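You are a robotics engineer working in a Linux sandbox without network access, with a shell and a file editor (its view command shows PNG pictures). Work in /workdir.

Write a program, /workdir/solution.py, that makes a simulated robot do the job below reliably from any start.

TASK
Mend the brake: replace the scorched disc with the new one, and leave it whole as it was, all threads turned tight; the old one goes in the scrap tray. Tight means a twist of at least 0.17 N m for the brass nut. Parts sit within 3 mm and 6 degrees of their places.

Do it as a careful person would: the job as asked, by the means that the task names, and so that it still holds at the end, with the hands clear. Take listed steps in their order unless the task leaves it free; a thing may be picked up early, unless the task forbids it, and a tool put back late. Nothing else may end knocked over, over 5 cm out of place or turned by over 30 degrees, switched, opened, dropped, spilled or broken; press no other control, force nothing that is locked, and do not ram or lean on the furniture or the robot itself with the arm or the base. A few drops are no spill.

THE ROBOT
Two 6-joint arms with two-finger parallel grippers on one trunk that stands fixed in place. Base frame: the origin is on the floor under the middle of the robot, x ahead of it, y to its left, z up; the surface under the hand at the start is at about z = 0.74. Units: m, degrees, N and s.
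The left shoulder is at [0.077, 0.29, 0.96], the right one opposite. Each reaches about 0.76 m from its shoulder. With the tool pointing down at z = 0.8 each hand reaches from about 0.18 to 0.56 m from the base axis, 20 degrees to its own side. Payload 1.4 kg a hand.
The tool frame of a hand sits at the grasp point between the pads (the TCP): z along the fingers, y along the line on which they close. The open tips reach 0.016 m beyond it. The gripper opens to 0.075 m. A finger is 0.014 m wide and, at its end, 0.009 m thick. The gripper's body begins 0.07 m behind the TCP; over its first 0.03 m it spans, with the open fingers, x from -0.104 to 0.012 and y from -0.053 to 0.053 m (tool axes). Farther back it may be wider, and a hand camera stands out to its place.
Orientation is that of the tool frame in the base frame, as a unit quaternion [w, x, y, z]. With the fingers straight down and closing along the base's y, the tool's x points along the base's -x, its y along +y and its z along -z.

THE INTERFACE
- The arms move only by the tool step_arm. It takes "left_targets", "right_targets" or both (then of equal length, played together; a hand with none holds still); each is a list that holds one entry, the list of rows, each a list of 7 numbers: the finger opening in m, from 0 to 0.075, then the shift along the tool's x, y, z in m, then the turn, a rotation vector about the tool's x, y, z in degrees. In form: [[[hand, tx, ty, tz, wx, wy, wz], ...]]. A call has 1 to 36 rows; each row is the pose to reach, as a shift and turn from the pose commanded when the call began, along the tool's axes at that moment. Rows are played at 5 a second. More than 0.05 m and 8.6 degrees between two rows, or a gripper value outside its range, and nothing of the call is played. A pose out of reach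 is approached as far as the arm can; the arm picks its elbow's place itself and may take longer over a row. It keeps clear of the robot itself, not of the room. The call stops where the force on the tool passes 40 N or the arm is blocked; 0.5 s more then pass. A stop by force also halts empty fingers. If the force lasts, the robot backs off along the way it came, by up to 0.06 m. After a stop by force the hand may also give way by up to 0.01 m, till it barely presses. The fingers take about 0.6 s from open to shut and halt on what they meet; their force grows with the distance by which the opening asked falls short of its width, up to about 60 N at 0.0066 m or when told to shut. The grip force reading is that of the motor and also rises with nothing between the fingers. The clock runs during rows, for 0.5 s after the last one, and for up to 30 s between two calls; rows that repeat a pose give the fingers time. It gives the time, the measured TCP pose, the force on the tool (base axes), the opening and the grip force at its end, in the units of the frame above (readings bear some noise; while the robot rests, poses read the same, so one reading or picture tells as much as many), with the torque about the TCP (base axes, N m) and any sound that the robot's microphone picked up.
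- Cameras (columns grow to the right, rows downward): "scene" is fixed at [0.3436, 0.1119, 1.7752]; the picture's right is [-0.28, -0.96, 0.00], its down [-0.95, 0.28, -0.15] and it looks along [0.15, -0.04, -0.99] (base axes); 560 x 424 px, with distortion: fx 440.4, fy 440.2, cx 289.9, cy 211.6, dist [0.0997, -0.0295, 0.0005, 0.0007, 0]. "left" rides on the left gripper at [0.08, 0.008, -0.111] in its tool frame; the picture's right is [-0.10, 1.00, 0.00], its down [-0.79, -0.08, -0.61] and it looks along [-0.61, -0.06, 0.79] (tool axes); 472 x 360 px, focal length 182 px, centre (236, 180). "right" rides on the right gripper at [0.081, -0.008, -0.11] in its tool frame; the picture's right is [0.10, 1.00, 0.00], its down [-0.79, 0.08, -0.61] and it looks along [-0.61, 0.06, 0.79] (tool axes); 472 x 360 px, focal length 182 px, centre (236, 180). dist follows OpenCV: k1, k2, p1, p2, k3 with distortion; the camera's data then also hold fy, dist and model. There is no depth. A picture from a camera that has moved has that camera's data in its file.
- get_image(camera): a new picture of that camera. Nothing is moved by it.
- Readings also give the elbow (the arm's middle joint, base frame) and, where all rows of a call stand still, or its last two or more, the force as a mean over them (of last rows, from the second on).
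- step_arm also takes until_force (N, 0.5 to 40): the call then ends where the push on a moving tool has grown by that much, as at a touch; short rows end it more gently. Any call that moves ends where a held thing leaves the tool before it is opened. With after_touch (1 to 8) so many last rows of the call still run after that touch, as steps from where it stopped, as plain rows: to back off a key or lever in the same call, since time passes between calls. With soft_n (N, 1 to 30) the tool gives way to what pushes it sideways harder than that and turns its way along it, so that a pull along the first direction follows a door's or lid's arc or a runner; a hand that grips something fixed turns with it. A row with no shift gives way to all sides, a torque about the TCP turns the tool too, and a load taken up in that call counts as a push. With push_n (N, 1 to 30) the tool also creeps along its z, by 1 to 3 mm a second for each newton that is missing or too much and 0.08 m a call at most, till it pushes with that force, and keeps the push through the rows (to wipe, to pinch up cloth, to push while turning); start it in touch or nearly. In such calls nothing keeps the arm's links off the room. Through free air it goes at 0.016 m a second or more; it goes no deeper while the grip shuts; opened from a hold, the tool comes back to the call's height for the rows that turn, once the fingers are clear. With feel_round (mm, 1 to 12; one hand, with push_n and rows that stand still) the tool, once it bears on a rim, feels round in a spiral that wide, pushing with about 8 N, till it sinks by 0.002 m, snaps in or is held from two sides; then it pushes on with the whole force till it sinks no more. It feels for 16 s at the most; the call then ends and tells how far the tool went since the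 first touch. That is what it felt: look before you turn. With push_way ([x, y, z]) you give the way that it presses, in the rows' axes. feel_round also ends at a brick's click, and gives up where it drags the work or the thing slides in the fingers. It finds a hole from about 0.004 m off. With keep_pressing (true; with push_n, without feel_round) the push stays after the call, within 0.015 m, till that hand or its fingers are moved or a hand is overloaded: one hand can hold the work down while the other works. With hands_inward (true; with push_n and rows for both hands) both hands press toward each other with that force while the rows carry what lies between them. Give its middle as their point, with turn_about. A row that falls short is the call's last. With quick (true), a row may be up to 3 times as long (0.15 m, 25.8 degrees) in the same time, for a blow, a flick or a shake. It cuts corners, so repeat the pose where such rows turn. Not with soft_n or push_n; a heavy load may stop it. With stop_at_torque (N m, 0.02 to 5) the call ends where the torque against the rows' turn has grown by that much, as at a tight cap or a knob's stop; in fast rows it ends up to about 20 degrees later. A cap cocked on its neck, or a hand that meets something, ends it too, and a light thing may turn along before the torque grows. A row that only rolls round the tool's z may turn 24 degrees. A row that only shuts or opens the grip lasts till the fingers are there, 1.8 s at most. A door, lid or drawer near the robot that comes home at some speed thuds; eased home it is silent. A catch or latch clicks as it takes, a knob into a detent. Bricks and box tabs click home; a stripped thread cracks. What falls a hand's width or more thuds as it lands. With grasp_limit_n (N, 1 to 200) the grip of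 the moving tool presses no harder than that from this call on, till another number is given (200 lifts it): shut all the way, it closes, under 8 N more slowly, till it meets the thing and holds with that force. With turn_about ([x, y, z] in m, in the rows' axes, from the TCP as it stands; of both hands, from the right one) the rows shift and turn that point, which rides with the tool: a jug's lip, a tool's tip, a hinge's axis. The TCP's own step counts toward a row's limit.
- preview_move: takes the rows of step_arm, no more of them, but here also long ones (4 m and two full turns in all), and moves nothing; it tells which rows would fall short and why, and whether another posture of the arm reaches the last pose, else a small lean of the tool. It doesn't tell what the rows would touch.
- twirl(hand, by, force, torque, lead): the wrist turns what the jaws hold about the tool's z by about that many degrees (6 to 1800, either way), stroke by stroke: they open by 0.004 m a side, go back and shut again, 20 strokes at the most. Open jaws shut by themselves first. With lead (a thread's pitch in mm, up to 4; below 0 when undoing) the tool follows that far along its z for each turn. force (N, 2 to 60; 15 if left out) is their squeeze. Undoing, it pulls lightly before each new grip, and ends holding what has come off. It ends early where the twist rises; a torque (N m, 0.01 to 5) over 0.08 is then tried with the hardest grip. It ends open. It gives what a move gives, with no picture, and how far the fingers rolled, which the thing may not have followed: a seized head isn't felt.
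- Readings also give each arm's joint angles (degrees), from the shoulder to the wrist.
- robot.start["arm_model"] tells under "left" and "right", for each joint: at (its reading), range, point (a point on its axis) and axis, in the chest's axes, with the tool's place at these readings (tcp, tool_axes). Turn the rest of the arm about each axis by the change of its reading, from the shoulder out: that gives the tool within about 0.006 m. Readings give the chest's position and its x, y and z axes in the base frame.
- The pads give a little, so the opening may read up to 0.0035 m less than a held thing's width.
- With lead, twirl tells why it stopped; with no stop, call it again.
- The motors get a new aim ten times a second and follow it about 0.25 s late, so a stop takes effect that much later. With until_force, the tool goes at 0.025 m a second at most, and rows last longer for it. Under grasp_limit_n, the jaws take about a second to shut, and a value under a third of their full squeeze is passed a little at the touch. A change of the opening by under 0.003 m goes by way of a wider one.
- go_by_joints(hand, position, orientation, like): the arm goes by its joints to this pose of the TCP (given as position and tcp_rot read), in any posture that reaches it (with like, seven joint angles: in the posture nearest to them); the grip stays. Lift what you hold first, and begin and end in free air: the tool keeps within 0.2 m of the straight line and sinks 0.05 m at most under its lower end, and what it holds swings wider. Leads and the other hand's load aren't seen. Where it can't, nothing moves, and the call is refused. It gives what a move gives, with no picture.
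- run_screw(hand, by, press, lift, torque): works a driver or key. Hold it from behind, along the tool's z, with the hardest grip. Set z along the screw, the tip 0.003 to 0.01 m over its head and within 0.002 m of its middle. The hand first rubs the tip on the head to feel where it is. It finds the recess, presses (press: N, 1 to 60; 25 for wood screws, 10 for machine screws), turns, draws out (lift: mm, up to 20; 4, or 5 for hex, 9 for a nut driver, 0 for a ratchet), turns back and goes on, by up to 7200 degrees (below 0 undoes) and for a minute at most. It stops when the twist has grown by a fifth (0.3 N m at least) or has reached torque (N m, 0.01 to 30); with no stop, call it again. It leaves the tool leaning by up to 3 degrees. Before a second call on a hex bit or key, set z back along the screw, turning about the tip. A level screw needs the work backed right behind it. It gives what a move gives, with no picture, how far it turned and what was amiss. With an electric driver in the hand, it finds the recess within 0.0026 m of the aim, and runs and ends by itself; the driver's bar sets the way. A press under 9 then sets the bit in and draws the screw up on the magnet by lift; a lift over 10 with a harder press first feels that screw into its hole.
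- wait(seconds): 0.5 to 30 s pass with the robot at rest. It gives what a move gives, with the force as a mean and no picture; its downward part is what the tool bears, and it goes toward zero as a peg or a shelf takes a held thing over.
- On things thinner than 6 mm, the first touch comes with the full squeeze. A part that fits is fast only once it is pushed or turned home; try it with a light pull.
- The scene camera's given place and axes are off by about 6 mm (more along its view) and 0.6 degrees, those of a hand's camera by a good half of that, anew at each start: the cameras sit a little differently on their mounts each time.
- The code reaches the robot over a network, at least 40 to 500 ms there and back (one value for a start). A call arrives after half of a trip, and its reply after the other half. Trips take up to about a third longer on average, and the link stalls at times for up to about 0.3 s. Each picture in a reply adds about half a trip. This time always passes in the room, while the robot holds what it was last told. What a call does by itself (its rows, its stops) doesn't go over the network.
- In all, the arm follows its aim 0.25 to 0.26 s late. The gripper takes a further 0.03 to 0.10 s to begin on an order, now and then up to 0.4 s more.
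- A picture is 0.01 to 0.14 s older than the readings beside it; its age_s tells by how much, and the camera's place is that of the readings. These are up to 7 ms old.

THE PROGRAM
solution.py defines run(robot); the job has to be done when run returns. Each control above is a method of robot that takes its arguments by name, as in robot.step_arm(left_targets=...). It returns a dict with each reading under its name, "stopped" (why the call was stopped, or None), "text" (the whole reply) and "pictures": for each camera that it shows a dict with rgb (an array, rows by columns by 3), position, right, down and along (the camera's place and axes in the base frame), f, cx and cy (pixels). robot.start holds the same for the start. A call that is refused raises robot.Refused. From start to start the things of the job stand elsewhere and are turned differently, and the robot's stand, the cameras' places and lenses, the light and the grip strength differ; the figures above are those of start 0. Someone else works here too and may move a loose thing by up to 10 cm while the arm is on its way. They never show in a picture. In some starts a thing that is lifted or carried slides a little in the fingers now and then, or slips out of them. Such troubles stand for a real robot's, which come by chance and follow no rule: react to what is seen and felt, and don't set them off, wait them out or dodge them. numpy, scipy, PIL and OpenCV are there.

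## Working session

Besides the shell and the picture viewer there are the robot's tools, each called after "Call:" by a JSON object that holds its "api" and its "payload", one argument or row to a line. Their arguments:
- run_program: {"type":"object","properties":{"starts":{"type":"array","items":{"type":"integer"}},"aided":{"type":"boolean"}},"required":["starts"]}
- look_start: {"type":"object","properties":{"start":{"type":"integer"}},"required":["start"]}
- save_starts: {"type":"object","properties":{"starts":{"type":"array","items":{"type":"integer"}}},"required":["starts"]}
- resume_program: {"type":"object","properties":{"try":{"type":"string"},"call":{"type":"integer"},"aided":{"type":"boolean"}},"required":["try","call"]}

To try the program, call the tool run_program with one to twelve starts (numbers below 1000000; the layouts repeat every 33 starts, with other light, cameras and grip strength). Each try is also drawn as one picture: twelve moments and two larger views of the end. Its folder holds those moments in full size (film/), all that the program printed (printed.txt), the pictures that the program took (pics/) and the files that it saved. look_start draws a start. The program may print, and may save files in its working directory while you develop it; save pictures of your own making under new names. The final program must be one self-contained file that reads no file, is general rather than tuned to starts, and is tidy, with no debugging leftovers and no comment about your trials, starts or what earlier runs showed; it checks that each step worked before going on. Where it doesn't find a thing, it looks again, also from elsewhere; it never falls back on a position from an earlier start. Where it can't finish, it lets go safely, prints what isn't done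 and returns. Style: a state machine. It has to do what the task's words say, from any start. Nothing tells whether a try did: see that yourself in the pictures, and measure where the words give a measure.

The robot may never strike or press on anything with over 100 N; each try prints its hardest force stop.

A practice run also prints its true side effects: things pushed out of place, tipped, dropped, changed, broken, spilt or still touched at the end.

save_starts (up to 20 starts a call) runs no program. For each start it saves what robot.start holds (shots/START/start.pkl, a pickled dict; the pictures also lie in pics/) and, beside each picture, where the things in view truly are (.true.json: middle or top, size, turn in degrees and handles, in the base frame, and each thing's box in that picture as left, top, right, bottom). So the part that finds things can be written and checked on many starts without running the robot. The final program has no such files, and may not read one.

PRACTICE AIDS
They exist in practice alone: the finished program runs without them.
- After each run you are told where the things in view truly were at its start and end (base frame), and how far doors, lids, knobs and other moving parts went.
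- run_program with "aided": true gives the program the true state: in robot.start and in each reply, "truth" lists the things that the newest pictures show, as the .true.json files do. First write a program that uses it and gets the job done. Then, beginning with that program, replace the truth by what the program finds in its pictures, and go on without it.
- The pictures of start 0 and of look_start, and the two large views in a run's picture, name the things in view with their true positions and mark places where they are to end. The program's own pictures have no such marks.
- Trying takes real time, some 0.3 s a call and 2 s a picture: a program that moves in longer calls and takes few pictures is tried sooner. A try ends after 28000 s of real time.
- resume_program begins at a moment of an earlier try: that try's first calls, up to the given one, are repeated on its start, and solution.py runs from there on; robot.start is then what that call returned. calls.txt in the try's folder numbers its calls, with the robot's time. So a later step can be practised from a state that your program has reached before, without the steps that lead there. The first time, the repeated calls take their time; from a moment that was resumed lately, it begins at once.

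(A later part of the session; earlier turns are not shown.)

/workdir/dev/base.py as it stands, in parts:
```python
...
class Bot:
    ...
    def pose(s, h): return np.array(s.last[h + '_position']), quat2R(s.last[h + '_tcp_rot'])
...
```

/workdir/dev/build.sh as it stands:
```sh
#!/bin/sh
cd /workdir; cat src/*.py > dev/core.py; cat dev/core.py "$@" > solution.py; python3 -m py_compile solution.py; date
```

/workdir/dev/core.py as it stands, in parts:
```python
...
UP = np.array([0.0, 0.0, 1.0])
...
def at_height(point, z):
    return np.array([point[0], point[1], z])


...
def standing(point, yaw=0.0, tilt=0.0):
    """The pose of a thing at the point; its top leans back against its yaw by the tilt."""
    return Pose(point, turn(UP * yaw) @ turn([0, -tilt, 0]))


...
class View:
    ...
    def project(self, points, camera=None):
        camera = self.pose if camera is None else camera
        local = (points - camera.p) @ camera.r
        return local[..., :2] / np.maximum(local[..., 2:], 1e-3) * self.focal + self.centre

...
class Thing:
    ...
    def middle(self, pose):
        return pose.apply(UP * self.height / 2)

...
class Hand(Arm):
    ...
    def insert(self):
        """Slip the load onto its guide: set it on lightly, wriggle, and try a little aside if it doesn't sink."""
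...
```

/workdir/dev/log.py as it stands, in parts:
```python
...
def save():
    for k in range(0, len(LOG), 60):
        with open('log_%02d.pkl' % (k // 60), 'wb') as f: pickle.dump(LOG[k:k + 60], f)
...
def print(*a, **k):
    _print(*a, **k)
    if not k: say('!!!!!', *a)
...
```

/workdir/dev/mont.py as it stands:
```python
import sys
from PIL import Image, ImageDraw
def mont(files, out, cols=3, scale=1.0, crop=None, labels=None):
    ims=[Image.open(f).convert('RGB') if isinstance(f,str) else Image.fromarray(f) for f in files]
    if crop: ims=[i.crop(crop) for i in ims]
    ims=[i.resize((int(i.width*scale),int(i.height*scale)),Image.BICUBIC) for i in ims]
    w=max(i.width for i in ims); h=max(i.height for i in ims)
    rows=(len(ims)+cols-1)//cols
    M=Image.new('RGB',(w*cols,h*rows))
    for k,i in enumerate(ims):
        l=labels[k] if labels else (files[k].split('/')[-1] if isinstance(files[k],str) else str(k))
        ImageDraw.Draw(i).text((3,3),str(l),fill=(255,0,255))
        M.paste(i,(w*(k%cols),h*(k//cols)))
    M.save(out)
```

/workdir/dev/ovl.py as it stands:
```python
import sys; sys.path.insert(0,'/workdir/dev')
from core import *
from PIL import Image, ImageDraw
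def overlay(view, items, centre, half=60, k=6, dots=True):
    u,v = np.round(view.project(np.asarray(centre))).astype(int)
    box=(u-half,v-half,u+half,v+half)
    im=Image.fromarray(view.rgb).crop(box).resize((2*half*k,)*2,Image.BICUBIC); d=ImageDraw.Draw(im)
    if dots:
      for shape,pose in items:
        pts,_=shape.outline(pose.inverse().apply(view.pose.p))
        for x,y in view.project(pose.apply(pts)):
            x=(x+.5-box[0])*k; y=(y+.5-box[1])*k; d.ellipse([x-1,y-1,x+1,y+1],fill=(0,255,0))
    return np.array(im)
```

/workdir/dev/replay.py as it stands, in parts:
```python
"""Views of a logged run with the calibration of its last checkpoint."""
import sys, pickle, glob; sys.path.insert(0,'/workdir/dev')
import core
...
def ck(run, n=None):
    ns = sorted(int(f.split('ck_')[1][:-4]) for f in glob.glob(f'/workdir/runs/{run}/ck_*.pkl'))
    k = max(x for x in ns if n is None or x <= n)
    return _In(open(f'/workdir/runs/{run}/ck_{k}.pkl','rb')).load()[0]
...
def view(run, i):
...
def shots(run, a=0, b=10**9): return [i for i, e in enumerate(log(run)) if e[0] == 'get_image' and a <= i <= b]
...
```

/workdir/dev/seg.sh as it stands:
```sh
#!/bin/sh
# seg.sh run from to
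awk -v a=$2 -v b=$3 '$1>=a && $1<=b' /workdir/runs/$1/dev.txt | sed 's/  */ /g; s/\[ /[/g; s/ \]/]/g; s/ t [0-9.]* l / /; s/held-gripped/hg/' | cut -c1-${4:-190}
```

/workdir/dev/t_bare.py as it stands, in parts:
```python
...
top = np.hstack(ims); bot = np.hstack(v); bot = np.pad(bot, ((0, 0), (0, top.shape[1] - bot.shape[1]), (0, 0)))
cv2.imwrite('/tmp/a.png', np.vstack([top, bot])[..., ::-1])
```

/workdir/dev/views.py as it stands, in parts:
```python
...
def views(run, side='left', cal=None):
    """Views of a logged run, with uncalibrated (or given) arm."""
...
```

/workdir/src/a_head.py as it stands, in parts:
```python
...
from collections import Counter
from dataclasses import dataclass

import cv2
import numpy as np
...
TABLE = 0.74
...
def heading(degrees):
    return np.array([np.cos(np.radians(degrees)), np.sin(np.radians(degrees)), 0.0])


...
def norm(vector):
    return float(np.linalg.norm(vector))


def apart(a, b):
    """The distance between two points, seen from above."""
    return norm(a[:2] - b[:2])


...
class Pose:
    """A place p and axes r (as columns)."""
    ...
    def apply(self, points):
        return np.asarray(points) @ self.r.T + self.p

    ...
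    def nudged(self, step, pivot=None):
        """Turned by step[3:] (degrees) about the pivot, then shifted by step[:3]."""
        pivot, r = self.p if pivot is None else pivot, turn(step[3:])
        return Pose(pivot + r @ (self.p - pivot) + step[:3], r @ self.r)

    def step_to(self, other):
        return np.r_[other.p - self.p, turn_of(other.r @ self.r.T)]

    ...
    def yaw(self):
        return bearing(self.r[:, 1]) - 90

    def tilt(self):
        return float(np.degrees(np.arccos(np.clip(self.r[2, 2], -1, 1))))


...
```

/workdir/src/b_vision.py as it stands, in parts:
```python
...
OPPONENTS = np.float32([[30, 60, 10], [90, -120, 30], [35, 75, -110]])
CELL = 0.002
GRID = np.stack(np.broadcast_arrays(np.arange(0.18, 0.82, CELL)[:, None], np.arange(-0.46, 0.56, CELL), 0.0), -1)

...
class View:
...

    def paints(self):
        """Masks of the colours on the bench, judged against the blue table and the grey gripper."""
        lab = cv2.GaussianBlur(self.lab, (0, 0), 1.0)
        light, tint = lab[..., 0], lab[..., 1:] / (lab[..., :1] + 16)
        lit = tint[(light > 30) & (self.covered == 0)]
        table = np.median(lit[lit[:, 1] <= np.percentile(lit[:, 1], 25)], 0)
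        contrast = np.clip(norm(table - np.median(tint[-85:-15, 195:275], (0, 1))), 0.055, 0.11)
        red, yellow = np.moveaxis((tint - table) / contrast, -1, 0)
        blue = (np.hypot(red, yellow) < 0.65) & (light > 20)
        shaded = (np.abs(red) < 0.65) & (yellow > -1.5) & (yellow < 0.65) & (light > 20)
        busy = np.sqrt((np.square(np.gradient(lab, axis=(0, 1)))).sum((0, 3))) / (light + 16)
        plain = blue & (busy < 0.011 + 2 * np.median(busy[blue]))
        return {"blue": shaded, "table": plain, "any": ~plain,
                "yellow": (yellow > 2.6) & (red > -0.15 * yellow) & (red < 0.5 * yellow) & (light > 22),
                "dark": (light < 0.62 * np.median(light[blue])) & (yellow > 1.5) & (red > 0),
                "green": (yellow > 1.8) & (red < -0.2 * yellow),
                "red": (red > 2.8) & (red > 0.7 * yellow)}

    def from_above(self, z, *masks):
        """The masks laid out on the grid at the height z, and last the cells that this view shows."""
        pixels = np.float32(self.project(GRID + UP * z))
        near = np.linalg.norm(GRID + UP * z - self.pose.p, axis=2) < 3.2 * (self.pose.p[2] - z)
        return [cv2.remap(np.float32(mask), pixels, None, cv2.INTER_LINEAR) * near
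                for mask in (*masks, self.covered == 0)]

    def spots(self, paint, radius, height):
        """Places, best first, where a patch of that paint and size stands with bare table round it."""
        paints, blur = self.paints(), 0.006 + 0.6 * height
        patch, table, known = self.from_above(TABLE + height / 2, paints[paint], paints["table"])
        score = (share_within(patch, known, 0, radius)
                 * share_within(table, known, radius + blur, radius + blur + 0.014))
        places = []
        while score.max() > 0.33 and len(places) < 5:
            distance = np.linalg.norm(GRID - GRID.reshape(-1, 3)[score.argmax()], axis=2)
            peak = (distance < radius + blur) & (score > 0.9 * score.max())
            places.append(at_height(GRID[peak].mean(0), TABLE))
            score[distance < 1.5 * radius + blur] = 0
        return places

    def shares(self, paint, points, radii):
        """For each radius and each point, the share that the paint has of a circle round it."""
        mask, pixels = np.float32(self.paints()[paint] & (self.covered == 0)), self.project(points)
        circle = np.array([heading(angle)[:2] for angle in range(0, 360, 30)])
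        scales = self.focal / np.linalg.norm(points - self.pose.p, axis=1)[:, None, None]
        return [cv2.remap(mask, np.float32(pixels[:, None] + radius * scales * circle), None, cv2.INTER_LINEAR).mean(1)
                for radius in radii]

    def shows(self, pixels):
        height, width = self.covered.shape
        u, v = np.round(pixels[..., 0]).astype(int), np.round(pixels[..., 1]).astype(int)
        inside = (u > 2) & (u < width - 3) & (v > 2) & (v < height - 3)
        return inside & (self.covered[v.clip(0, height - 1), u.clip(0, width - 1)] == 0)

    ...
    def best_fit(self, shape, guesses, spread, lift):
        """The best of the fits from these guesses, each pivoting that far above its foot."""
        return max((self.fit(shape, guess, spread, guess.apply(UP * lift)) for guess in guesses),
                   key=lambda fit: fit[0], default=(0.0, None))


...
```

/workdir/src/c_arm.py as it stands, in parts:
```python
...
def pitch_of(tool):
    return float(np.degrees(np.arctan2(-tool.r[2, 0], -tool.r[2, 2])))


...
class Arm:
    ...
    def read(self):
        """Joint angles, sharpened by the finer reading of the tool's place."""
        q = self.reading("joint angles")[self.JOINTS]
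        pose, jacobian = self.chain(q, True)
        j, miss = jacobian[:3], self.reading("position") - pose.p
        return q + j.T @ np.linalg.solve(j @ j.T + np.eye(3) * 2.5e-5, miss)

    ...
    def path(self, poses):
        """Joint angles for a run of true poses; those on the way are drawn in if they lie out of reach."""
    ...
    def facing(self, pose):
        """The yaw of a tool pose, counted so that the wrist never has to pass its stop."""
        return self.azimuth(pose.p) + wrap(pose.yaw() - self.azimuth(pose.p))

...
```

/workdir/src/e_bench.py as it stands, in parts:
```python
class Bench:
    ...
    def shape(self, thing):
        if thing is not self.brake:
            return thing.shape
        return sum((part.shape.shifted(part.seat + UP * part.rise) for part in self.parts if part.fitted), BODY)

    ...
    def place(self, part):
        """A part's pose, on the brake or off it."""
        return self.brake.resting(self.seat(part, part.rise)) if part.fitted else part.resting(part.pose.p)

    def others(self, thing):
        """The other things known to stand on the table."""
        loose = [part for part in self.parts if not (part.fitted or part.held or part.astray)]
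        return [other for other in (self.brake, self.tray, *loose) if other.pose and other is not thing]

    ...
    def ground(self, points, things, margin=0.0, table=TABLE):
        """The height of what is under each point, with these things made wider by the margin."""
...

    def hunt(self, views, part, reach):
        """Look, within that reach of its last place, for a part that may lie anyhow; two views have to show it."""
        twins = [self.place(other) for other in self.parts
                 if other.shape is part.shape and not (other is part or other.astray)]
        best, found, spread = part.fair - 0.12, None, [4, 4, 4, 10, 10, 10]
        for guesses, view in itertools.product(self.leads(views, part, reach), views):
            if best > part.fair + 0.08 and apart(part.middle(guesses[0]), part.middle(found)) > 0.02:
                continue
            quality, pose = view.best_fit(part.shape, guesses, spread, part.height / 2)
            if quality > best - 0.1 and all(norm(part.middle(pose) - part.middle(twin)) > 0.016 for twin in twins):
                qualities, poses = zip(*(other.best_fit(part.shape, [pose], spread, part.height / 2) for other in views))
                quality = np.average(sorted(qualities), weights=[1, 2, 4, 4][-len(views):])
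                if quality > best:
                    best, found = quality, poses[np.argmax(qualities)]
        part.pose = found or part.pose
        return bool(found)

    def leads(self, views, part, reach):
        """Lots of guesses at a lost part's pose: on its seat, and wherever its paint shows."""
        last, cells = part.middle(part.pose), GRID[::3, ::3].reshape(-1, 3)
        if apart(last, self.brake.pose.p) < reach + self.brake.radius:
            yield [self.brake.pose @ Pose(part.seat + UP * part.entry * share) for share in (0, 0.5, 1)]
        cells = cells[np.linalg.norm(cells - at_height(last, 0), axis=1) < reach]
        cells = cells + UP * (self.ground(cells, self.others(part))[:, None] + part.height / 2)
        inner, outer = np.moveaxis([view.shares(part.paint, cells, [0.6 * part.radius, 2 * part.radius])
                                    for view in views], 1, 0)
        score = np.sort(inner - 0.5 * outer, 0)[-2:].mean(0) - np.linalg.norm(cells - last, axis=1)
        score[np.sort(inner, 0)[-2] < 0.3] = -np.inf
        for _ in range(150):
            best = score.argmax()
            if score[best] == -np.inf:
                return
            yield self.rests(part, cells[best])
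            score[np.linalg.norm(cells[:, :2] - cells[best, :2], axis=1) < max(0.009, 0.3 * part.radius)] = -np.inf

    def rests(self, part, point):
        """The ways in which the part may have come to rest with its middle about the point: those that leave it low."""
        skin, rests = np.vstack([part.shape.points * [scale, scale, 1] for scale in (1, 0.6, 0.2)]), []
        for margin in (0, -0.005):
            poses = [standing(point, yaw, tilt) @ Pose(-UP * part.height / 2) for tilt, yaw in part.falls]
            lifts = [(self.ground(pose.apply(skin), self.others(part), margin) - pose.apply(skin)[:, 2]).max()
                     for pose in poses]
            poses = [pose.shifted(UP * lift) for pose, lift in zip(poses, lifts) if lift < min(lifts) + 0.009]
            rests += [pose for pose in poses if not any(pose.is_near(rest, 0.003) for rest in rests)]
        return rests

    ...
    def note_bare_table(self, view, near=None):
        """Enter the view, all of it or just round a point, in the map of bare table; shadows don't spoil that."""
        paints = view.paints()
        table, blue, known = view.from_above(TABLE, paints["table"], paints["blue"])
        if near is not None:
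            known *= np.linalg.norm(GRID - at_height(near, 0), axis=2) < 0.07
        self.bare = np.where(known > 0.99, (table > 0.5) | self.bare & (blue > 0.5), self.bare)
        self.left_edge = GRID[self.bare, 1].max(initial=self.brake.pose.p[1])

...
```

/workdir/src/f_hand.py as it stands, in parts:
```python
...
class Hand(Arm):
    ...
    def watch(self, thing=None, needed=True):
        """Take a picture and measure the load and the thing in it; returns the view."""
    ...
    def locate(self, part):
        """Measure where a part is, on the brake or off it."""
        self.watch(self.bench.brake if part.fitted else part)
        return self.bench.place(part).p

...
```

```bash
cd /workdir; dev/seg.sh 020_start211 0 45 170 | grep -v views_round
```

```text
0 case 018_start211 lost 8.089412298131627
1 grip<recover<main [593.9 157.2 863.4] y46 F [0.0, -0.3, 0.5] Mz -0.01 op 0.0002 24.9 rise 46.8
2 grip<let_go<recover [593.8 156.9 863.4] y46 F [-2.0, 0.6, -0.3] Mz -0.05 op 0.036 0.0 rise 46.8
3 withdraw<recover [593.9 157.4 863.9] y46 [0. 0.5 0.6 0. 0. 0.1] F [-6.4, 3.1, -1.0] Mz 0.02 op 0.036 0.1 
4 limber<recover [623.7 175.2 914.6] y51 [0.4 -2.6 5.6 -0.5 -0.3 -0.2] F [-1.5, 0.3, -2.2] Mz -0.08 op 0.036 0.0 
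4 ===== hunt nut real 939
6 truth D 446 166 744 y-5 | P 555 159 788 y-90 | N 620 136 751 y53 t71 | N 472 272 753 y-38 | N 527 290 753 y-79 | B 555 160 767 y-90 | T 498 -26 754 y106
12 hunt nut True 4 views 324 fits [0.6 0.61 0.61 0.62 0.62 0.62] 643.5 130.3 760.3 y-21.6 t125.7
20 hunt nut True 4 views 76 fits [0.52 0.53 0.54 0.54 0.54 0.56] 648.1 130.6 757.0 y-23.2 t122.2
20 regain nut upset True fitted False
20 ===== stand_up nut real 1021
20 stance left [-16. 32.] awk 48
20 stance left [-16. 32.] awk 48
21 take<pass_on [626. 138.9 783.3] y-16 [0.3 0.1 -1.9 0. 0.2 0.] F [1.7, -0.7, 1.6] Mz -0.01 op 0.0364 0.0 
22 see nut FAILED q [0.06 0.12 0.12 0.16 0.15 0.06 0.06] 648.1 130.6 757.0 y-23.2 t122.2
22 !!!!! stand_up: the nut is not where it was
23 withdraw<recover [628.1 139.2 845.8] y-16 [2.1 0.3 2.2 -0. -0.5 0.2] F [1.4, -0.7, -1.2] Mz -0.04 op 0.0364 0.2 
24 limber<recover [655.3 147.8 895.5] y-13 [0.5 -0.3 2.2 0.1 -0.1 0.1] F [-0.9, -0.1, -1.7] Mz -0.02 op 0.0364 0.0 
24 ===== hunt nut real 1035
32 hunt nut True 4 views 424 fits [0.54 0.54 0.58 0.6 0.67 0.75] 606.9 143.8 744.1 y-203.5 t71.0
40 hunt nut True 4 views 64 fits [0.5 0.51 0.51 0.55 0.56 0.57] 609.4 140.8 741.0 y-200.7 t63.9
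40 regain nut upset True fitted False
40 ===== stand_up nut real 1119
40 stance left [-21. 32.] awk 46
40 stance left [-21. 32.] awk 46
41 take<pass_on [619.4 138.4 786.9] y-21 [0. 0.9 -1.6 0.1 0. 0.3] F [0.4, 0.2, 1.0] Mz -0.08 op 0.036 0.0 
42 see nut FAILED q [0.04 0.09 0.1 0.12 0.12 0.15 0.15] 609.4 140.8 741.0 y-200.7 t63.9
42 !!!!! stand_up: the nut is not where it was
43 withdraw<recover [623.3 137.3 847.1] y-21 [3.9 -1. 3.5 -0.3 -0.7 0.1] F [2.8, -0.4, -1.2] Mz -0.01 op 0.036 0.1 
44 limber<recover [648.5 147.1 893.4] y-18 [-1.5 0.9 -1.3 0.1 0.3 0.1] F [-0.4, -0.2, -2.4] Mz 0.01 op 0.036 0.1 
44 ===== hunt nut real 1136
```

```bash
cd /workdir; export OMP_NUM_THREADS=1; cat > /tmp/a.py <<'E'
import sys, re; sys.path.insert(0,'/workdir/dev')
from replay import *
from PIL import Image
run='020_start211'
ims=[]
for i in (6,8,10,12,14,16,18,20,22,42):
    v=view(run,i); c=v.project(np.array([.619,.139,.751])).astype(int); x,y=np.clip(c[0],50,420),np.clip(c[1],50,310)
    im=cv2.resize(v.rgb[y-50:y+50,x-50:x+50],None,fx=2.5,fy=2.5,interpolation=cv2.INTER_CUBIC); cv2.putText(im,'%d y%.0f p%.0f'%(i,v.arm.facing(v.tool),pitch_of(v.tool)),(3,14),0,.5,(255,0,0)); ims.append(im); print(i,v.pose.p)
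Image.fromarray(np.vstack([np.hstack(ims[:5]),np.hstack(ims[5:])])).save('/tmp/a.png')
E
python3 /tmp/a.py
```

```text
6 [0.4164 0.2165 1.0414]
8 [0.4864 0.0815 0.9402]
10 [0.4563 0.2083 0.9416]
12 [0.5568 0.2854 0.9429]
14 [0.4115 0.2068 1.0423]
16 [0.4777 0.0681 0.9407]
18 [0.4503 0.1956 0.9425]
20 [0.5546 0.2705 0.942 ]
22 [0.5089 0.18   0.8363]
42 [0.5062 0.1891 0.8396]
```

View /tmp/a.png

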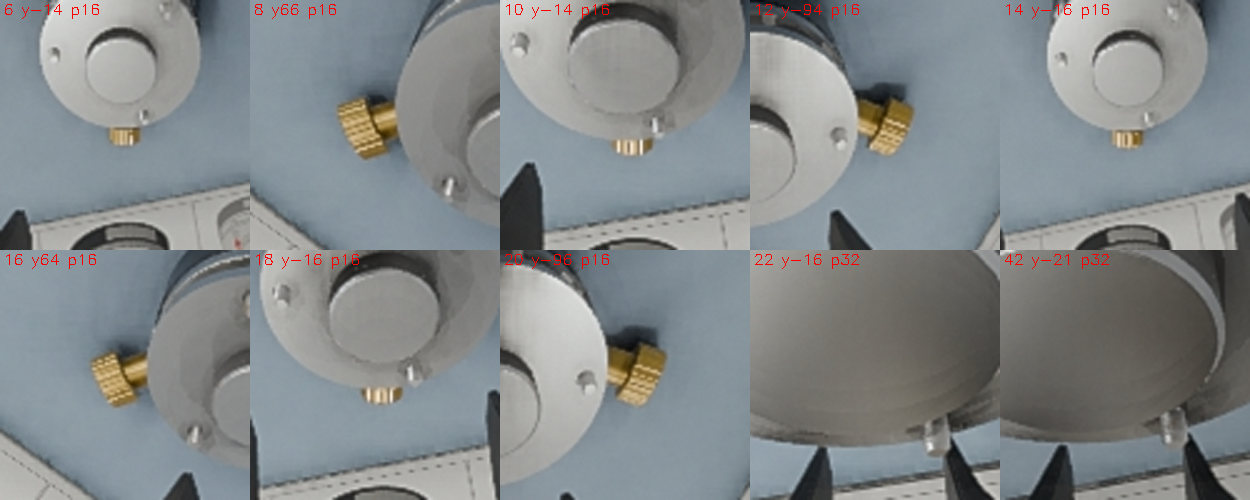

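```bash
cd /workdir; cat > /tmp/ed.py <<'E'
import sys; sys.path.insert(0,'/workdir/dev'); from sub import sub
def between(a,b): i=s.index(a); return s[i:s.index(b,i)]
s=open('/workdir/src/e_bench.py').read()
sub('e_bench.py',(between('    def hunt(self','    def leads(self'),'''    def hunt(self, views, part, reach):
        """Look, within that reach of its last place, for a part that may lie anyhow; two views have to show it."""
        def fit(view, guesses):
            fits = [view.best_fit(part.shape, [guess], [4, 4, 4, 10, 10, 10], part.height / 2) for guess in guesses]
            return max(((quality - view.share("blue", pose.apply(core)), pose) for quality, pose in fits),
                       key=lambda fit: fit[0])

        twins = [part.middle(self.place(other)) for other in self.parts
                 if other.shape is part.shape and not (other is part or other.astray)]
        core = 0.7 * part.shape.points + 0.3 * part.middle(Pose())
        best, found = part.fair - 0.15, None
        for guesses, view in itertools.product(self.leads(views, part, reach), views):
            if best > part.fair + 0.05 and apart(part.middle(guesses[0]), part.middle(found)) > 0.02:
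                continue
            quality, pose = fit(view, guesses)
            if quality > best - 0.1 and all(norm(part.middle(pose) - twin) > 0.016 for twin in twins):
                qualities, poses = zip(*(fit(other, [pose]) for other in views))
                quality = np.average(sorted(qualities), weights=[1, 2, 4, 4][-len(views):])
                if quality > best:
                    steps = [pose.step_to(other) for other in poses]
                    best, found = quality, pose.nudged(np.average(steps, 0, np.maximum(qualities, 0) ** 4))
        part.pose = found or part.pose
        return bool(found)

'''),
('''        inner, outer = np.moveaxis([view.shares(part.paint, cells, [0.6 * part.radius, 2 * part.radius])
                                    for view in views], 1, 0)
''','''        circle = part.radius * np.array([heading(angle) for angle in range(0, 360, 30)])
        inner, outer = (np.array([view.share(part.paint, cells[:, None] + scale * circle) for view in views])
                        for scale in (0.6, 2))
'''),
('''        paints = view.paints()
        table, blue, known = view.from_above(TABLE, paints["table"], paints["blue"])''','''        table, blue, known = view.from_above(TABLE, view.paints["table"], view.paints["blue"])'''))
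s=open('/workdir/src/b_vision.py').read()
sub('b_vision.py',(between('    def shares(self','    def shows(self'),'''    def share(self, paint, points):
        """The share of these points, or of each row of them, that show in that paint."""
        pixels = self.project(points)
        u, v = np.moveaxis(np.round(pixels).astype(int) % self.covered.shape[::-1], -1, 0)
        return np.mean(self.paints[paint][v, u] & self.shows(pixels), -1)

'''),
('''    def paints(self):''','''    @cached_property
    def paints(self):'''),
('''        paints, blur = self.paints(), 0.006 + 0.6 * height
        patch, table, known = self.from_above(TABLE + height / 2, paints[paint], paints["table"])''','''        blur = 0.006 + 0.6 * height
        patch, table, known = self.from_above(TABLE + height / 2, self.paints[paint], self.paints["table"])'''))
sub('a_head.py',('from dataclasses import dataclass\n','from dataclasses import dataclass\nfrom functools import cached_property\n'))
sub('f_hand.py',('''        """Measure where a part is, on the brake or off it."""
        self.watch(self.bench.brake if part.fitted else part)''','''        """Measure where a part is, on the brake or off it; an upset one may be hidden from here."""
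        self.watch(self.bench.brake if part.fitted else part, needed=not part.upset)'''))
E
python3 /tmp/ed.py; dev/build.sh dev/log.py dev/x_res.py; cat > dev/t_hunt.py <<'E'
import sys, re, time; sys.path.insert(0,'/workdir/dev')
from replay import *
for run in sys.argv[1:]:
    lines=open(f'/workdir/runs/{run}/dev.txt').read().split('\n')
    for n in [int(l.split()[0]) for l in lines if '===== hunt' in l]:
        J=ck(run,n); B=J.bench; part=[p for p in B.parts if p.astray][0]; t=time.time(); V=[view(run,i) for i in shots(run,n+1)[:4]]
        if len(V)<4: continue
        r=B.hunt(V,part,.2); m=part.middle(part.pose)
        T=[x for v in V for x in v.truth if 'centre' in x and norm(x['centre']-m)<.03][-1:]
        core=0.7*part.shape.points+0.3*part.middle(Pose())
        qs=[v.best_fit(part.shape,[part.pose],[4,4,4,10,10,10],part.height/2) for v in V]
        print(run,n,r,np.round(m*1000),'%.0f %.0f'%(part.pose.yaw(),part.pose.tilt()),'%.1fs'%(time.time()-t),[(x['centre'],x.get('tilt')) for x in T],[('%.2f-%.2f'%(q,v.share('blue',p.apply(core)))) for v,(q,p) in zip(V,qs)],flush=True)
E
export OMP_NUM_THREADS=1; python3 dev/t_hunt.py 019_start222 > /tmp/o1 & python3 dev/t_hunt.py 020_start211; wait; cat /tmp/o1
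```

```text
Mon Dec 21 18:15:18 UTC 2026
020_start211 4 True [545. -32. 758.] -163 79 23.8s [] ['0.53-0.00', '0.00-0.00', '0.36-0.00', '0.38-0.00']
020_start211 24 True [547. -44. 762.] -160 77 23.5s [] ['0.54-0.00', '0.00-0.00', '0.43-0.00', '0.52-0.00']
020_start211 44 True [619. 141. 750.] -203 68 25.0s [([0.62, 0.136, 0.751], 71)] ['0.37-0.00', '0.60-0.00', '0.34-0.00', '0.55-0.00']
020_start211 56 True [548. -40. 758.] -163 81 24.2s [] ['0.55-0.00', '0.00-0.00', '0.57-0.00', '0.58-0.00']
020_start211 68 True [618. 141. 751.] -205 71 24.5s [([0.62, 0.136, 0.751], 71)] ['0.41-0.00', '0.61-0.00', '0.32-0.00', '0.50-0.00']
020_start211 80 True [550. -49. 758.] -173 82 25.3s [] ['0.38-0.00', '0.00-0.00', '0.35-0.00', '0.64-0.00']
019_start222 3 True [441.  45. 749.] -154 90 3.4s [([0.443, 0.039, 0.752], 90)] ['0.76-0.00', '0.00-0.00', '0.70-0.00', '0.60-0.00']
019_start222 39 True [473. 250. 748.] -187 89 4.2s [([0.478, 0.241, 0.752], 90)] ['0.68-0.00', '0.71-0.00', '0.71-0.00', '0.75-0.00']
019_start222 66 True [473. 253. 752.] 0 178 3.8s [([0.479, 0.245, 0.753], 180)] ['0.77-0.00', '0.84-0.00', '0.78-0.00', '0.79-0.00']
019_start222 92 True [379. 290. 746.] 4 72 3.5s [([0.386, 0.282, 0.751], 71)] ['0.76-0.00', '0.78-0.00', '0.78-0.00', '0.70-0.00']
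019_start222 114 True [414. 258. 749.] -161 69 4.1s [([0.42, 0.249, 0.751], 71)] ['0.80-0.00', '0.82-0.00', '0.77-0.00', '0.74-0.00']
```

```bash
cd /workdir; cat > /tmp/ed.py <<'E'
import sys; sys.path.insert(0,'/workdir/dev'); from sub import sub
sub('e_bench.py',('''        twins = [part.middle(self.place(other)) for other in self.parts
                 if other.shape is part.shape and not (other is part or other.astray)]
''',''),
('''all(norm(part.middle(pose) - twin) > 0.016 for twin in twins):''','''not self.mistaken(part, part.middle(pose)[None])[0]:'''),
('''        score[np.sort(inner, 0)[-2] < 0.3] = -np.inf
''','''        score[(np.sort(inner, 0)[-2] < 0.3) | self.mistaken(part, cells)] = -np.inf
'''),
('''    def rests(self''','''    def mistaken(self, part, points):
        """Which of the points are taken by other things of the part's paint."""
        taken = (self.ground(points, [self.tray], 0.006) > TABLE) & (part.paint == self.tray.paint)
        for other in self.parts:
            if other.paint == part.paint and not (other is part or other.astray):
                taken |= np.linalg.norm(points - other.middle(self.place(other)), axis=1) < 0.016
        return taken

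    def rests(self'''))
E
python3 /tmp/ed.py; dev/build.sh dev/log.py dev/x_res.py; export OMP_NUM_THREADS=1; python3 dev/t_hunt.py 019_start222 > /tmp/o1 & python3 dev/t_hunt.py 020_start211; wait; cat /tmp/o1
```

```text
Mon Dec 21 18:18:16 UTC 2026
020_start211 4 True [618. 140. 748.] -1 18 9.3s [([0.62, 0.136, 0.751], 71)] ['0.53-0.00', '0.42-0.00', '0.37-0.00', '0.37-0.00']
020_start211 24 True [623. 142. 751.] -0 177 9.7s [([0.62, 0.136, 0.751], 71)] ['0.40-0.00', '0.49-0.00', '0.39-0.00', '0.46-0.00']
020_start211 44 True [619. 141. 750.] -203 68 9.7s [([0.62, 0.136, 0.751], 71)] ['0.37-0.00', '0.60-0.00', '0.34-0.00', '0.55-0.00']
020_start211 56 True [624. 140. 751.] 1 167 10.8s [([0.62, 0.136, 0.751], 71)] ['0.36-0.00', '0.47-0.00', '0.42-0.00', '0.46-0.00']
020_start211 68 True [618. 141. 751.] -205 71 9.5s [([0.62, 0.136, 0.751], 71)] ['0.41-0.00', '0.61-0.00', '0.32-0.00', '0.50-0.00']
020_start211 80 True [617. 141. 751.] -201 78 9.0s [([0.62, 0.136, 0.751], 71)] ['0.38-0.00', '0.56-0.00', '0.31-0.00', '0.54-0.00']
019_start222 3 True [441.  45. 749.] -154 90 3.1s [([0.443, 0.039, 0.752], 90)] ['0.76-0.00', '0.00-0.00', '0.70-0.00', '0.60-0.00']
019_start222 39 True [473. 250. 748.] -187 89 4.1s [([0.478, 0.241, 0.752], 90)] ['0.68-0.00', '0.71-0.00', '0.71-0.00', '0.75-0.00']
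019_start222 66 True [473. 253. 752.] 0 178 3.6s [([0.479, 0.245, 0.753], 180)] ['0.77-0.00', '0.84-0.00', '0.78-0.00', '0.79-0.00']
019_start222 92 True [379. 290. 746.] 4 72 3.3s [([0.386, 0.282, 0.751], 71)] ['0.76-0.00', '0.78-0.00', '0.78-0.00', '0.70-0.00']
019_start222 114 True [414. 258. 749.] -161 69 4.0s [([0.42, 0.249, 0.751], 71)] ['0.80-0.00', '0.82-0.00', '0.77-0.00', '0.74-0.00']
```

```bash
cd /workdir; cat > /tmp/a.py <<'E'
import sys, re, time; sys.path.insert(0,'/workdir/dev')
from replay import *
run='020_start211'
for n in (4,24,44,56,68,80):
    J=ck(run,n); B=J.bench; part=[p for p in B.parts if p.astray][0]; V=[view(run,i) for i in shots(run,n+1)[:4]]
    T=standing(np.array([.618,.141,.751]),-203,71)@Pose(-UP*.013)
    print(n,[ '%.2f'%v.best_fit(part.shape,[T],[4,4,4,10,10,10],.013)[0] for v in V],[ '%.2f'%v.best_fit(part.shape,[T],[2,2,2,3,3,3],.013)[0] for v in V])
    for g in B.leads(V,part,.2):
        m=[part.middle(p) for p in g]
        if apart(m[0],T.p)<.04: print('    ',np.round(m[0][:2]*1000),len(g),sorted({int(x[2]*1000) for x in m}), 'near true', [int(norm(part.middle(p)-part.middle(T))*1000) for p in g if p.r[:,2]@T.r[:,2]>.9])
E
OMP_NUM_THREADS=1 python3 /tmp/a.py
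```

```text
4 ['0.48', '0.48', '0.34', '0.58'] ['0.46', '0.42', '0.25', '0.53']
     [592. 164.] 3 [798, 802, 806] near true []
     [624. 140.] 14 [751, 753] near true [6]
     [612. 140.] 14 [751, 753] near true [6]
     [624. 128.] 14 [751, 753] near true [14]
     [618. 152.] 14 [751, 753] near true [11]
     [636. 140.] 14 [751, 753] near true [18]
     [630. 152.] 14 [751, 753] near true [16]
24 ['0.43', '0.54', '0.33', '0.52'] ['0.40', '0.44', '0.26', '0.54']
     [592. 164.] 3 [798, 802, 806] near true []
     [624. 134.] 14 [751, 753] near true [9]
     [624. 146.] 14 [751, 753] near true [7]
     [612. 140.] 14 [751, 753] near true [6]
     [594. 146.] 18 [792, 796, 798, 800, 801] near true [51, 48]
     [636. 140.] 14 [751, 753] near true [18]
     [636. 128.] 14 [751, 753] near true [22]
44 ['0.37', '0.61', '0.33', '0.52'] ['0.37', '0.43', '0.26', '0.56']
     [592. 164.] 3 [798, 802, 806] near true []
     [624. 140.] 14 [751, 753] near true [6]
     [612. 134.] 14 [751, 753] near true [9]
     [612. 146.] 14 [751, 753] near true [7]
     [594. 146.] 18 [792, 796, 798, 800, 801] near true [51, 48]
     [636. 140.] 14 [751, 753] near true [18]
     [624. 128.] 14 [751, 753] near true [14]
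     [624. 152.] 14 [751, 753] near true [12]
56 ['0.39', '0.53', '0.35', '0.58'] ['0.39', '0.44', '0.25', '0.57']
     [592. 164.] 3 [798, 802, 806] near true []
     [624. 140.] 14 [751, 753] near true [6]
     [612. 140.] 14 [751, 753] near true [6]
     [624. 128.] 14 [751, 753] near true [14]
     [618. 152.] 14 [751, 753] near true [11]
     [594. 146.] 18 [792, 796, 798, 800, 801] near true [51, 48]
     [636. 140.] 14 [751, 753] near true [18]
     [594. 158.] 19 [792, 796, 797, 798, 804] near true [54]
     [630. 152.] 14 [751, 753] near true [16]
68 ['0.40', '0.62', '0.32', '0.53'] ['0.37', '0.48', '0.26', '0.54']
     [592. 164.] 3 [798, 802, 806] near true []
     [624. 140.] 14 [751, 753] near true [6]
     [612. 134.] 14 [751, 753] near true [9]
     [624. 128.] 14 [751, 753] near true [14]
     [594. 146.] 18 [792, 796, 798, 800, 801] near true [51, 48]
     [612. 146.] 14 [751, 753] near true [7]
     [636. 140.] 14 [751, 753] near true [18]
     [624. 152.] 14 [751, 753] near true [12]
80 ['0.37', '0.58', '0.30', '0.54'] ['0.35', '0.47', '0.25', '0.53']
     [592. 164.] 3 [798, 802, 806] near true []
     [624. 140.] 14 [751, 753] near true [6]
     [612. 140.] 14 [751, 753] near true [6]
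     [624. 128.] 14 [751, 753] near true [14]
     [618. 152.] 14 [751, 753] near true [11]
     [636. 140.] 14 [751, 753] near true [18]
     [630. 152.] 14 [751, 753] near true [16]
```

```bash
cd /workdir; cat > /tmp/ed.py <<'E'
import sys; sys.path.insert(0,'/workdir/dev'); from sub import sub
def between(a,b): i=s.index(a); return s[i:s.index(b,i)]
s=open('/workdir/src/e_bench.py').read()
sub('e_bench.py',(between('    def hunt(self','    def mistaken(self'),'''    def hunt(self, views, part, reach):
        """Look, within that reach of its last place, for a part that may lie anyhow; two views have to show it."""
        def overlap(pose):
            return np.mean([view.overlap(part.shape, pose, part.paint) for view in views])

        def fit(pose):
            fits = [view.best_fit(part.shape, [pose], [3, 3, 3, 7, 7, 7], part.height / 2) for view in views]
            qualities, steps = zip(*((quality, pose.step_to(seen)) for quality, seen in fits))
            return (np.average(sorted(qualities), weights=[1, 2, 4, 4][-len(views):]),
                    pose.nudged(np.average(steps, 0, np.power(qualities, 4) + 1e-9)))

        finds = []
        for count, guess in enumerate(sorted(self.leads(views, part, reach), key=overlap, reverse=True)[:400]):
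            quality, pose = fit(guess)
            if quality > 0.25:
                quality, pose = fit(pose)
            if quality > part.fair - 0.15 and not self.mistaken(part, part.middle(pose)[None])[0]:
                finds.append((quality + overlap(pose), quality, pose))
            if count > 40 and any(quality > part.fair + 0.05 for _, quality, _ in finds):
                break
        if finds:
            part.pose = max(finds, key=lambda find: find[0])[2]
        return bool(finds)

    def leads(self, views, part, reach):
        """Guesses at a lost part's pose: on its seat, and wherever its paint shows in two views."""
        last, step = part.middle(part.pose), round(0.3 * part.radius / CELL)
        cells = GRID[::step, ::step].reshape(-1, 3)
        cells = cells[np.linalg.norm(cells - at_height(last, 0), axis=1) < reach]
        cells = cells + UP * (self.ground(cells, self.others(part))[:, None] + part.height / 2)
        circles = cells[:, None] + 0.6 * part.radius * CIRCLE
        shares = np.sort([view.share(part.paint, circles) for view in views], 0)[-2] * ~self.mistaken(part, cells)
        best = np.argsort(np.linalg.norm(cells - last, axis=1) - shares)[:200]
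        seated = [self.brake.pose @ Pose(part.seat + UP * part.entry * share) for share in (0, 0.5, 1)]
        return seated + [pose for cell in cells[best[shares[best] > 0.3]] for pose in self.rests(part, cell)]

'''))
s=open('/workdir/src/b_vision.py').read()
sub('b_vision.py',('''CELL = 0.002
''','''CIRCLE = np.array([heading(angle) for angle in range(0, 360, 20)])
CELL = 0.002
'''),
('''    def shows(self''','''    def overlap(self, shape, pose, paint):
        """How well a shape's silhouette matches the paint; what is neither paint nor table may stand in front of it."""
        inside = np.zeros_like(self.covered)
        for x, y, radius, foot, top in shape.solids:
            rims = pose.apply(np.vstack([[x, y, z] + radius * CIRCLE for z in (foot, top)]))
            cv2.fillConvexPoly(inside, cv2.convexHull(np.int32(self.project(rims).clip(-999, 999).round())), 1)
        painted, bare = (self.paints[name] & (self.covered == 0) for name in (paint, "table"))
        hit, near, missed = (np.count_nonzero(area & mask) for area, mask in (
            (inside, painted), (cv2.dilate(inside, np.ones((15, 15))), painted), (inside, bare)))
        return hit / (near + missed + 0.2 * np.count_nonzero(inside) + 1)

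    def shows(self'''))
sub('/workdir/dev/t_hunt.py',("""[('%.2f-%.2f'%(q,v.share('blue',p.apply(core))))""","""[('%.2f/%.2f'%(q,v.overlap(part.shape,part.pose,part.paint)))"""))
E
python3 /tmp/ed.py; dev/build.sh dev/log.py dev/x_res.py; export OMP_NUM_THREADS=1; python3 dev/t_hunt.py 019_start222 > /tmp/o1 & python3 dev/t_hunt.py 020_start211; wait; cat /tmp/o1
```

```text
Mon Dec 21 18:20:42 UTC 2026
020_start211 4 True [619. 139. 748.] -196 71 28.6s [([0.62, 0.136, 0.751], 71)] ['0.47/0.62', '0.49/0.79', '0.33/0.42', '0.60/0.77']
020_start211 24 True [619. 140. 748.] -205 71 28.8s [([0.62, 0.136, 0.751], 71)] ['0.43/0.64', '0.53/0.79', '0.34/0.54', '0.52/0.79']
020_start211 44 True [620. 141. 749.] -204 69 28.5s [([0.62, 0.136, 0.751], 71)] ['0.36/0.64', '0.59/0.77', '0.34/0.53', '0.54/0.80']
020_start211 56 True [620. 141. 748.] -202 68 28.8s [([0.62, 0.136, 0.751], 71)] ['0.39/0.63', '0.56/0.78', '0.35/0.54', '0.60/0.80']
020_start211 68 True [618. 140. 750.] -207 70 27.7s [([0.62, 0.136, 0.751], 71)] ['0.41/0.62', '0.62/0.77', '0.31/0.47', '0.53/0.77']
020_start211 80 True [619. 141. 748.] -205 72 28.3s [([0.62, 0.136, 0.751], 71)] ['0.36/0.63', '0.57/0.78', '0.30/0.42', '0.57/0.80']
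019_start222 3 True [441.  46. 750.] -154 90 8.0s [([0.443, 0.039, 0.752], 90)] ['0.76/0.73', '0.00/0.00', '0.70/0.79', '0.60/0.65']
019_start222 39 True [473. 250. 749.] -187 88 6.6s [([0.478, 0.241, 0.752], 90)] ['0.69/0.80', '0.71/0.80', '0.69/0.78', '0.75/0.78']
019_start222 66 True [473. 253. 751.] 0 178 6.8s [([0.479, 0.245, 0.753], 180)] ['0.77/0.79', '0.84/0.81', '0.79/0.79', '0.79/0.76']
019_start222 92 True [379. 290. 747.] 6 72 5.0s [([0.386, 0.282, 0.751], 71)] ['0.75/0.81', '0.79/0.81', '0.77/0.81', '0.69/0.79']
019_start222 114 True [414. 258. 749.] -160 70 5.3s [([0.42, 0.249, 0.751], 71)] ['0.80/0.80', '0.82/0.81', '0.76/0.81', '0.74/0.80']
```

```bash
cd /workdir; ls; ls src dev | head -150; wc -l src/*.py; cat dev/build.sh; cat dev/stop.txt; cat dev/cases.txt
```

```text
__pycache__
dev
old
pics
runs
shots
solution.py
src
src_bak_ctx_1540
src_bak_ctx_1730
start0
dev:
base.py
base2.py
build.sh
cases.txt
core.py
e1.py
e10.py
e2.py
e3.py
e4.py
e4b.py
e5.py
e6.py
e7.py
e8.py
e9.py
fit0.py
jt.py
kin.py
lay.py
log.py
mkset.py
mkv.py
mock.py
mont.py
ov.py
ovl.py
plot.py
replay.py
seg.sh
stop.txt
sub.py
t1.py
t2.py
t3.py
t4.py
t5.py
t6.py
t7.py
t_ac.py
t_b.py
t_bare.py
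t_c.py
t_cnt.py
t_cor.py
t_disc.py
t_drop.py
t_e2.py
t_el.py
t_err.py
t_gain.py
t_gam.py
t_gam2.py
t_hex.py
t_hunt.py
t_ik.py
t_lag.py
t_lag2.py
t_lag3.py
t_lag4.py
t_lag5.py
t_lag6.py
t_lag7.py
t_lift.py
t_lift2.py
t_mod.py
t_pull.py
t_q.py
t_reach.py
t_reach2.py
t_seq.py
t_set.py
t_shadow.py
t_sit.py
t_stick.py
t_tray.py
t_tray2.py
t_tray3.py
t_tray4.py
t_tray5.py
t_trim.py
t_yaw.py
v.py
views.py
x_res.py
x_stat.py
x_survey.py
x_tq.py
x_trim.py

src:
a_head.py
b_vision.py
c_arm.py
d_parts.py
e_bench.py
f_hand.py
g_nuts.py
h_job.py
  104 src/a_head.py
  276 src/b_vision.py
  275 src/c_arm.py
  149 src/d_parts.py
  240 src/e_bench.py
  340 src/f_hand.py
  171 src/g_nuts.py
  218 src/h_job.py
 1773 total
#!/bin/sh
cd /workdir; cat src/*.py > dev/core.py; cat dev/core.py "$@" > solution.py; python3 -m py_compile solution.py; date
dict(most=12, after=0)
[]
```

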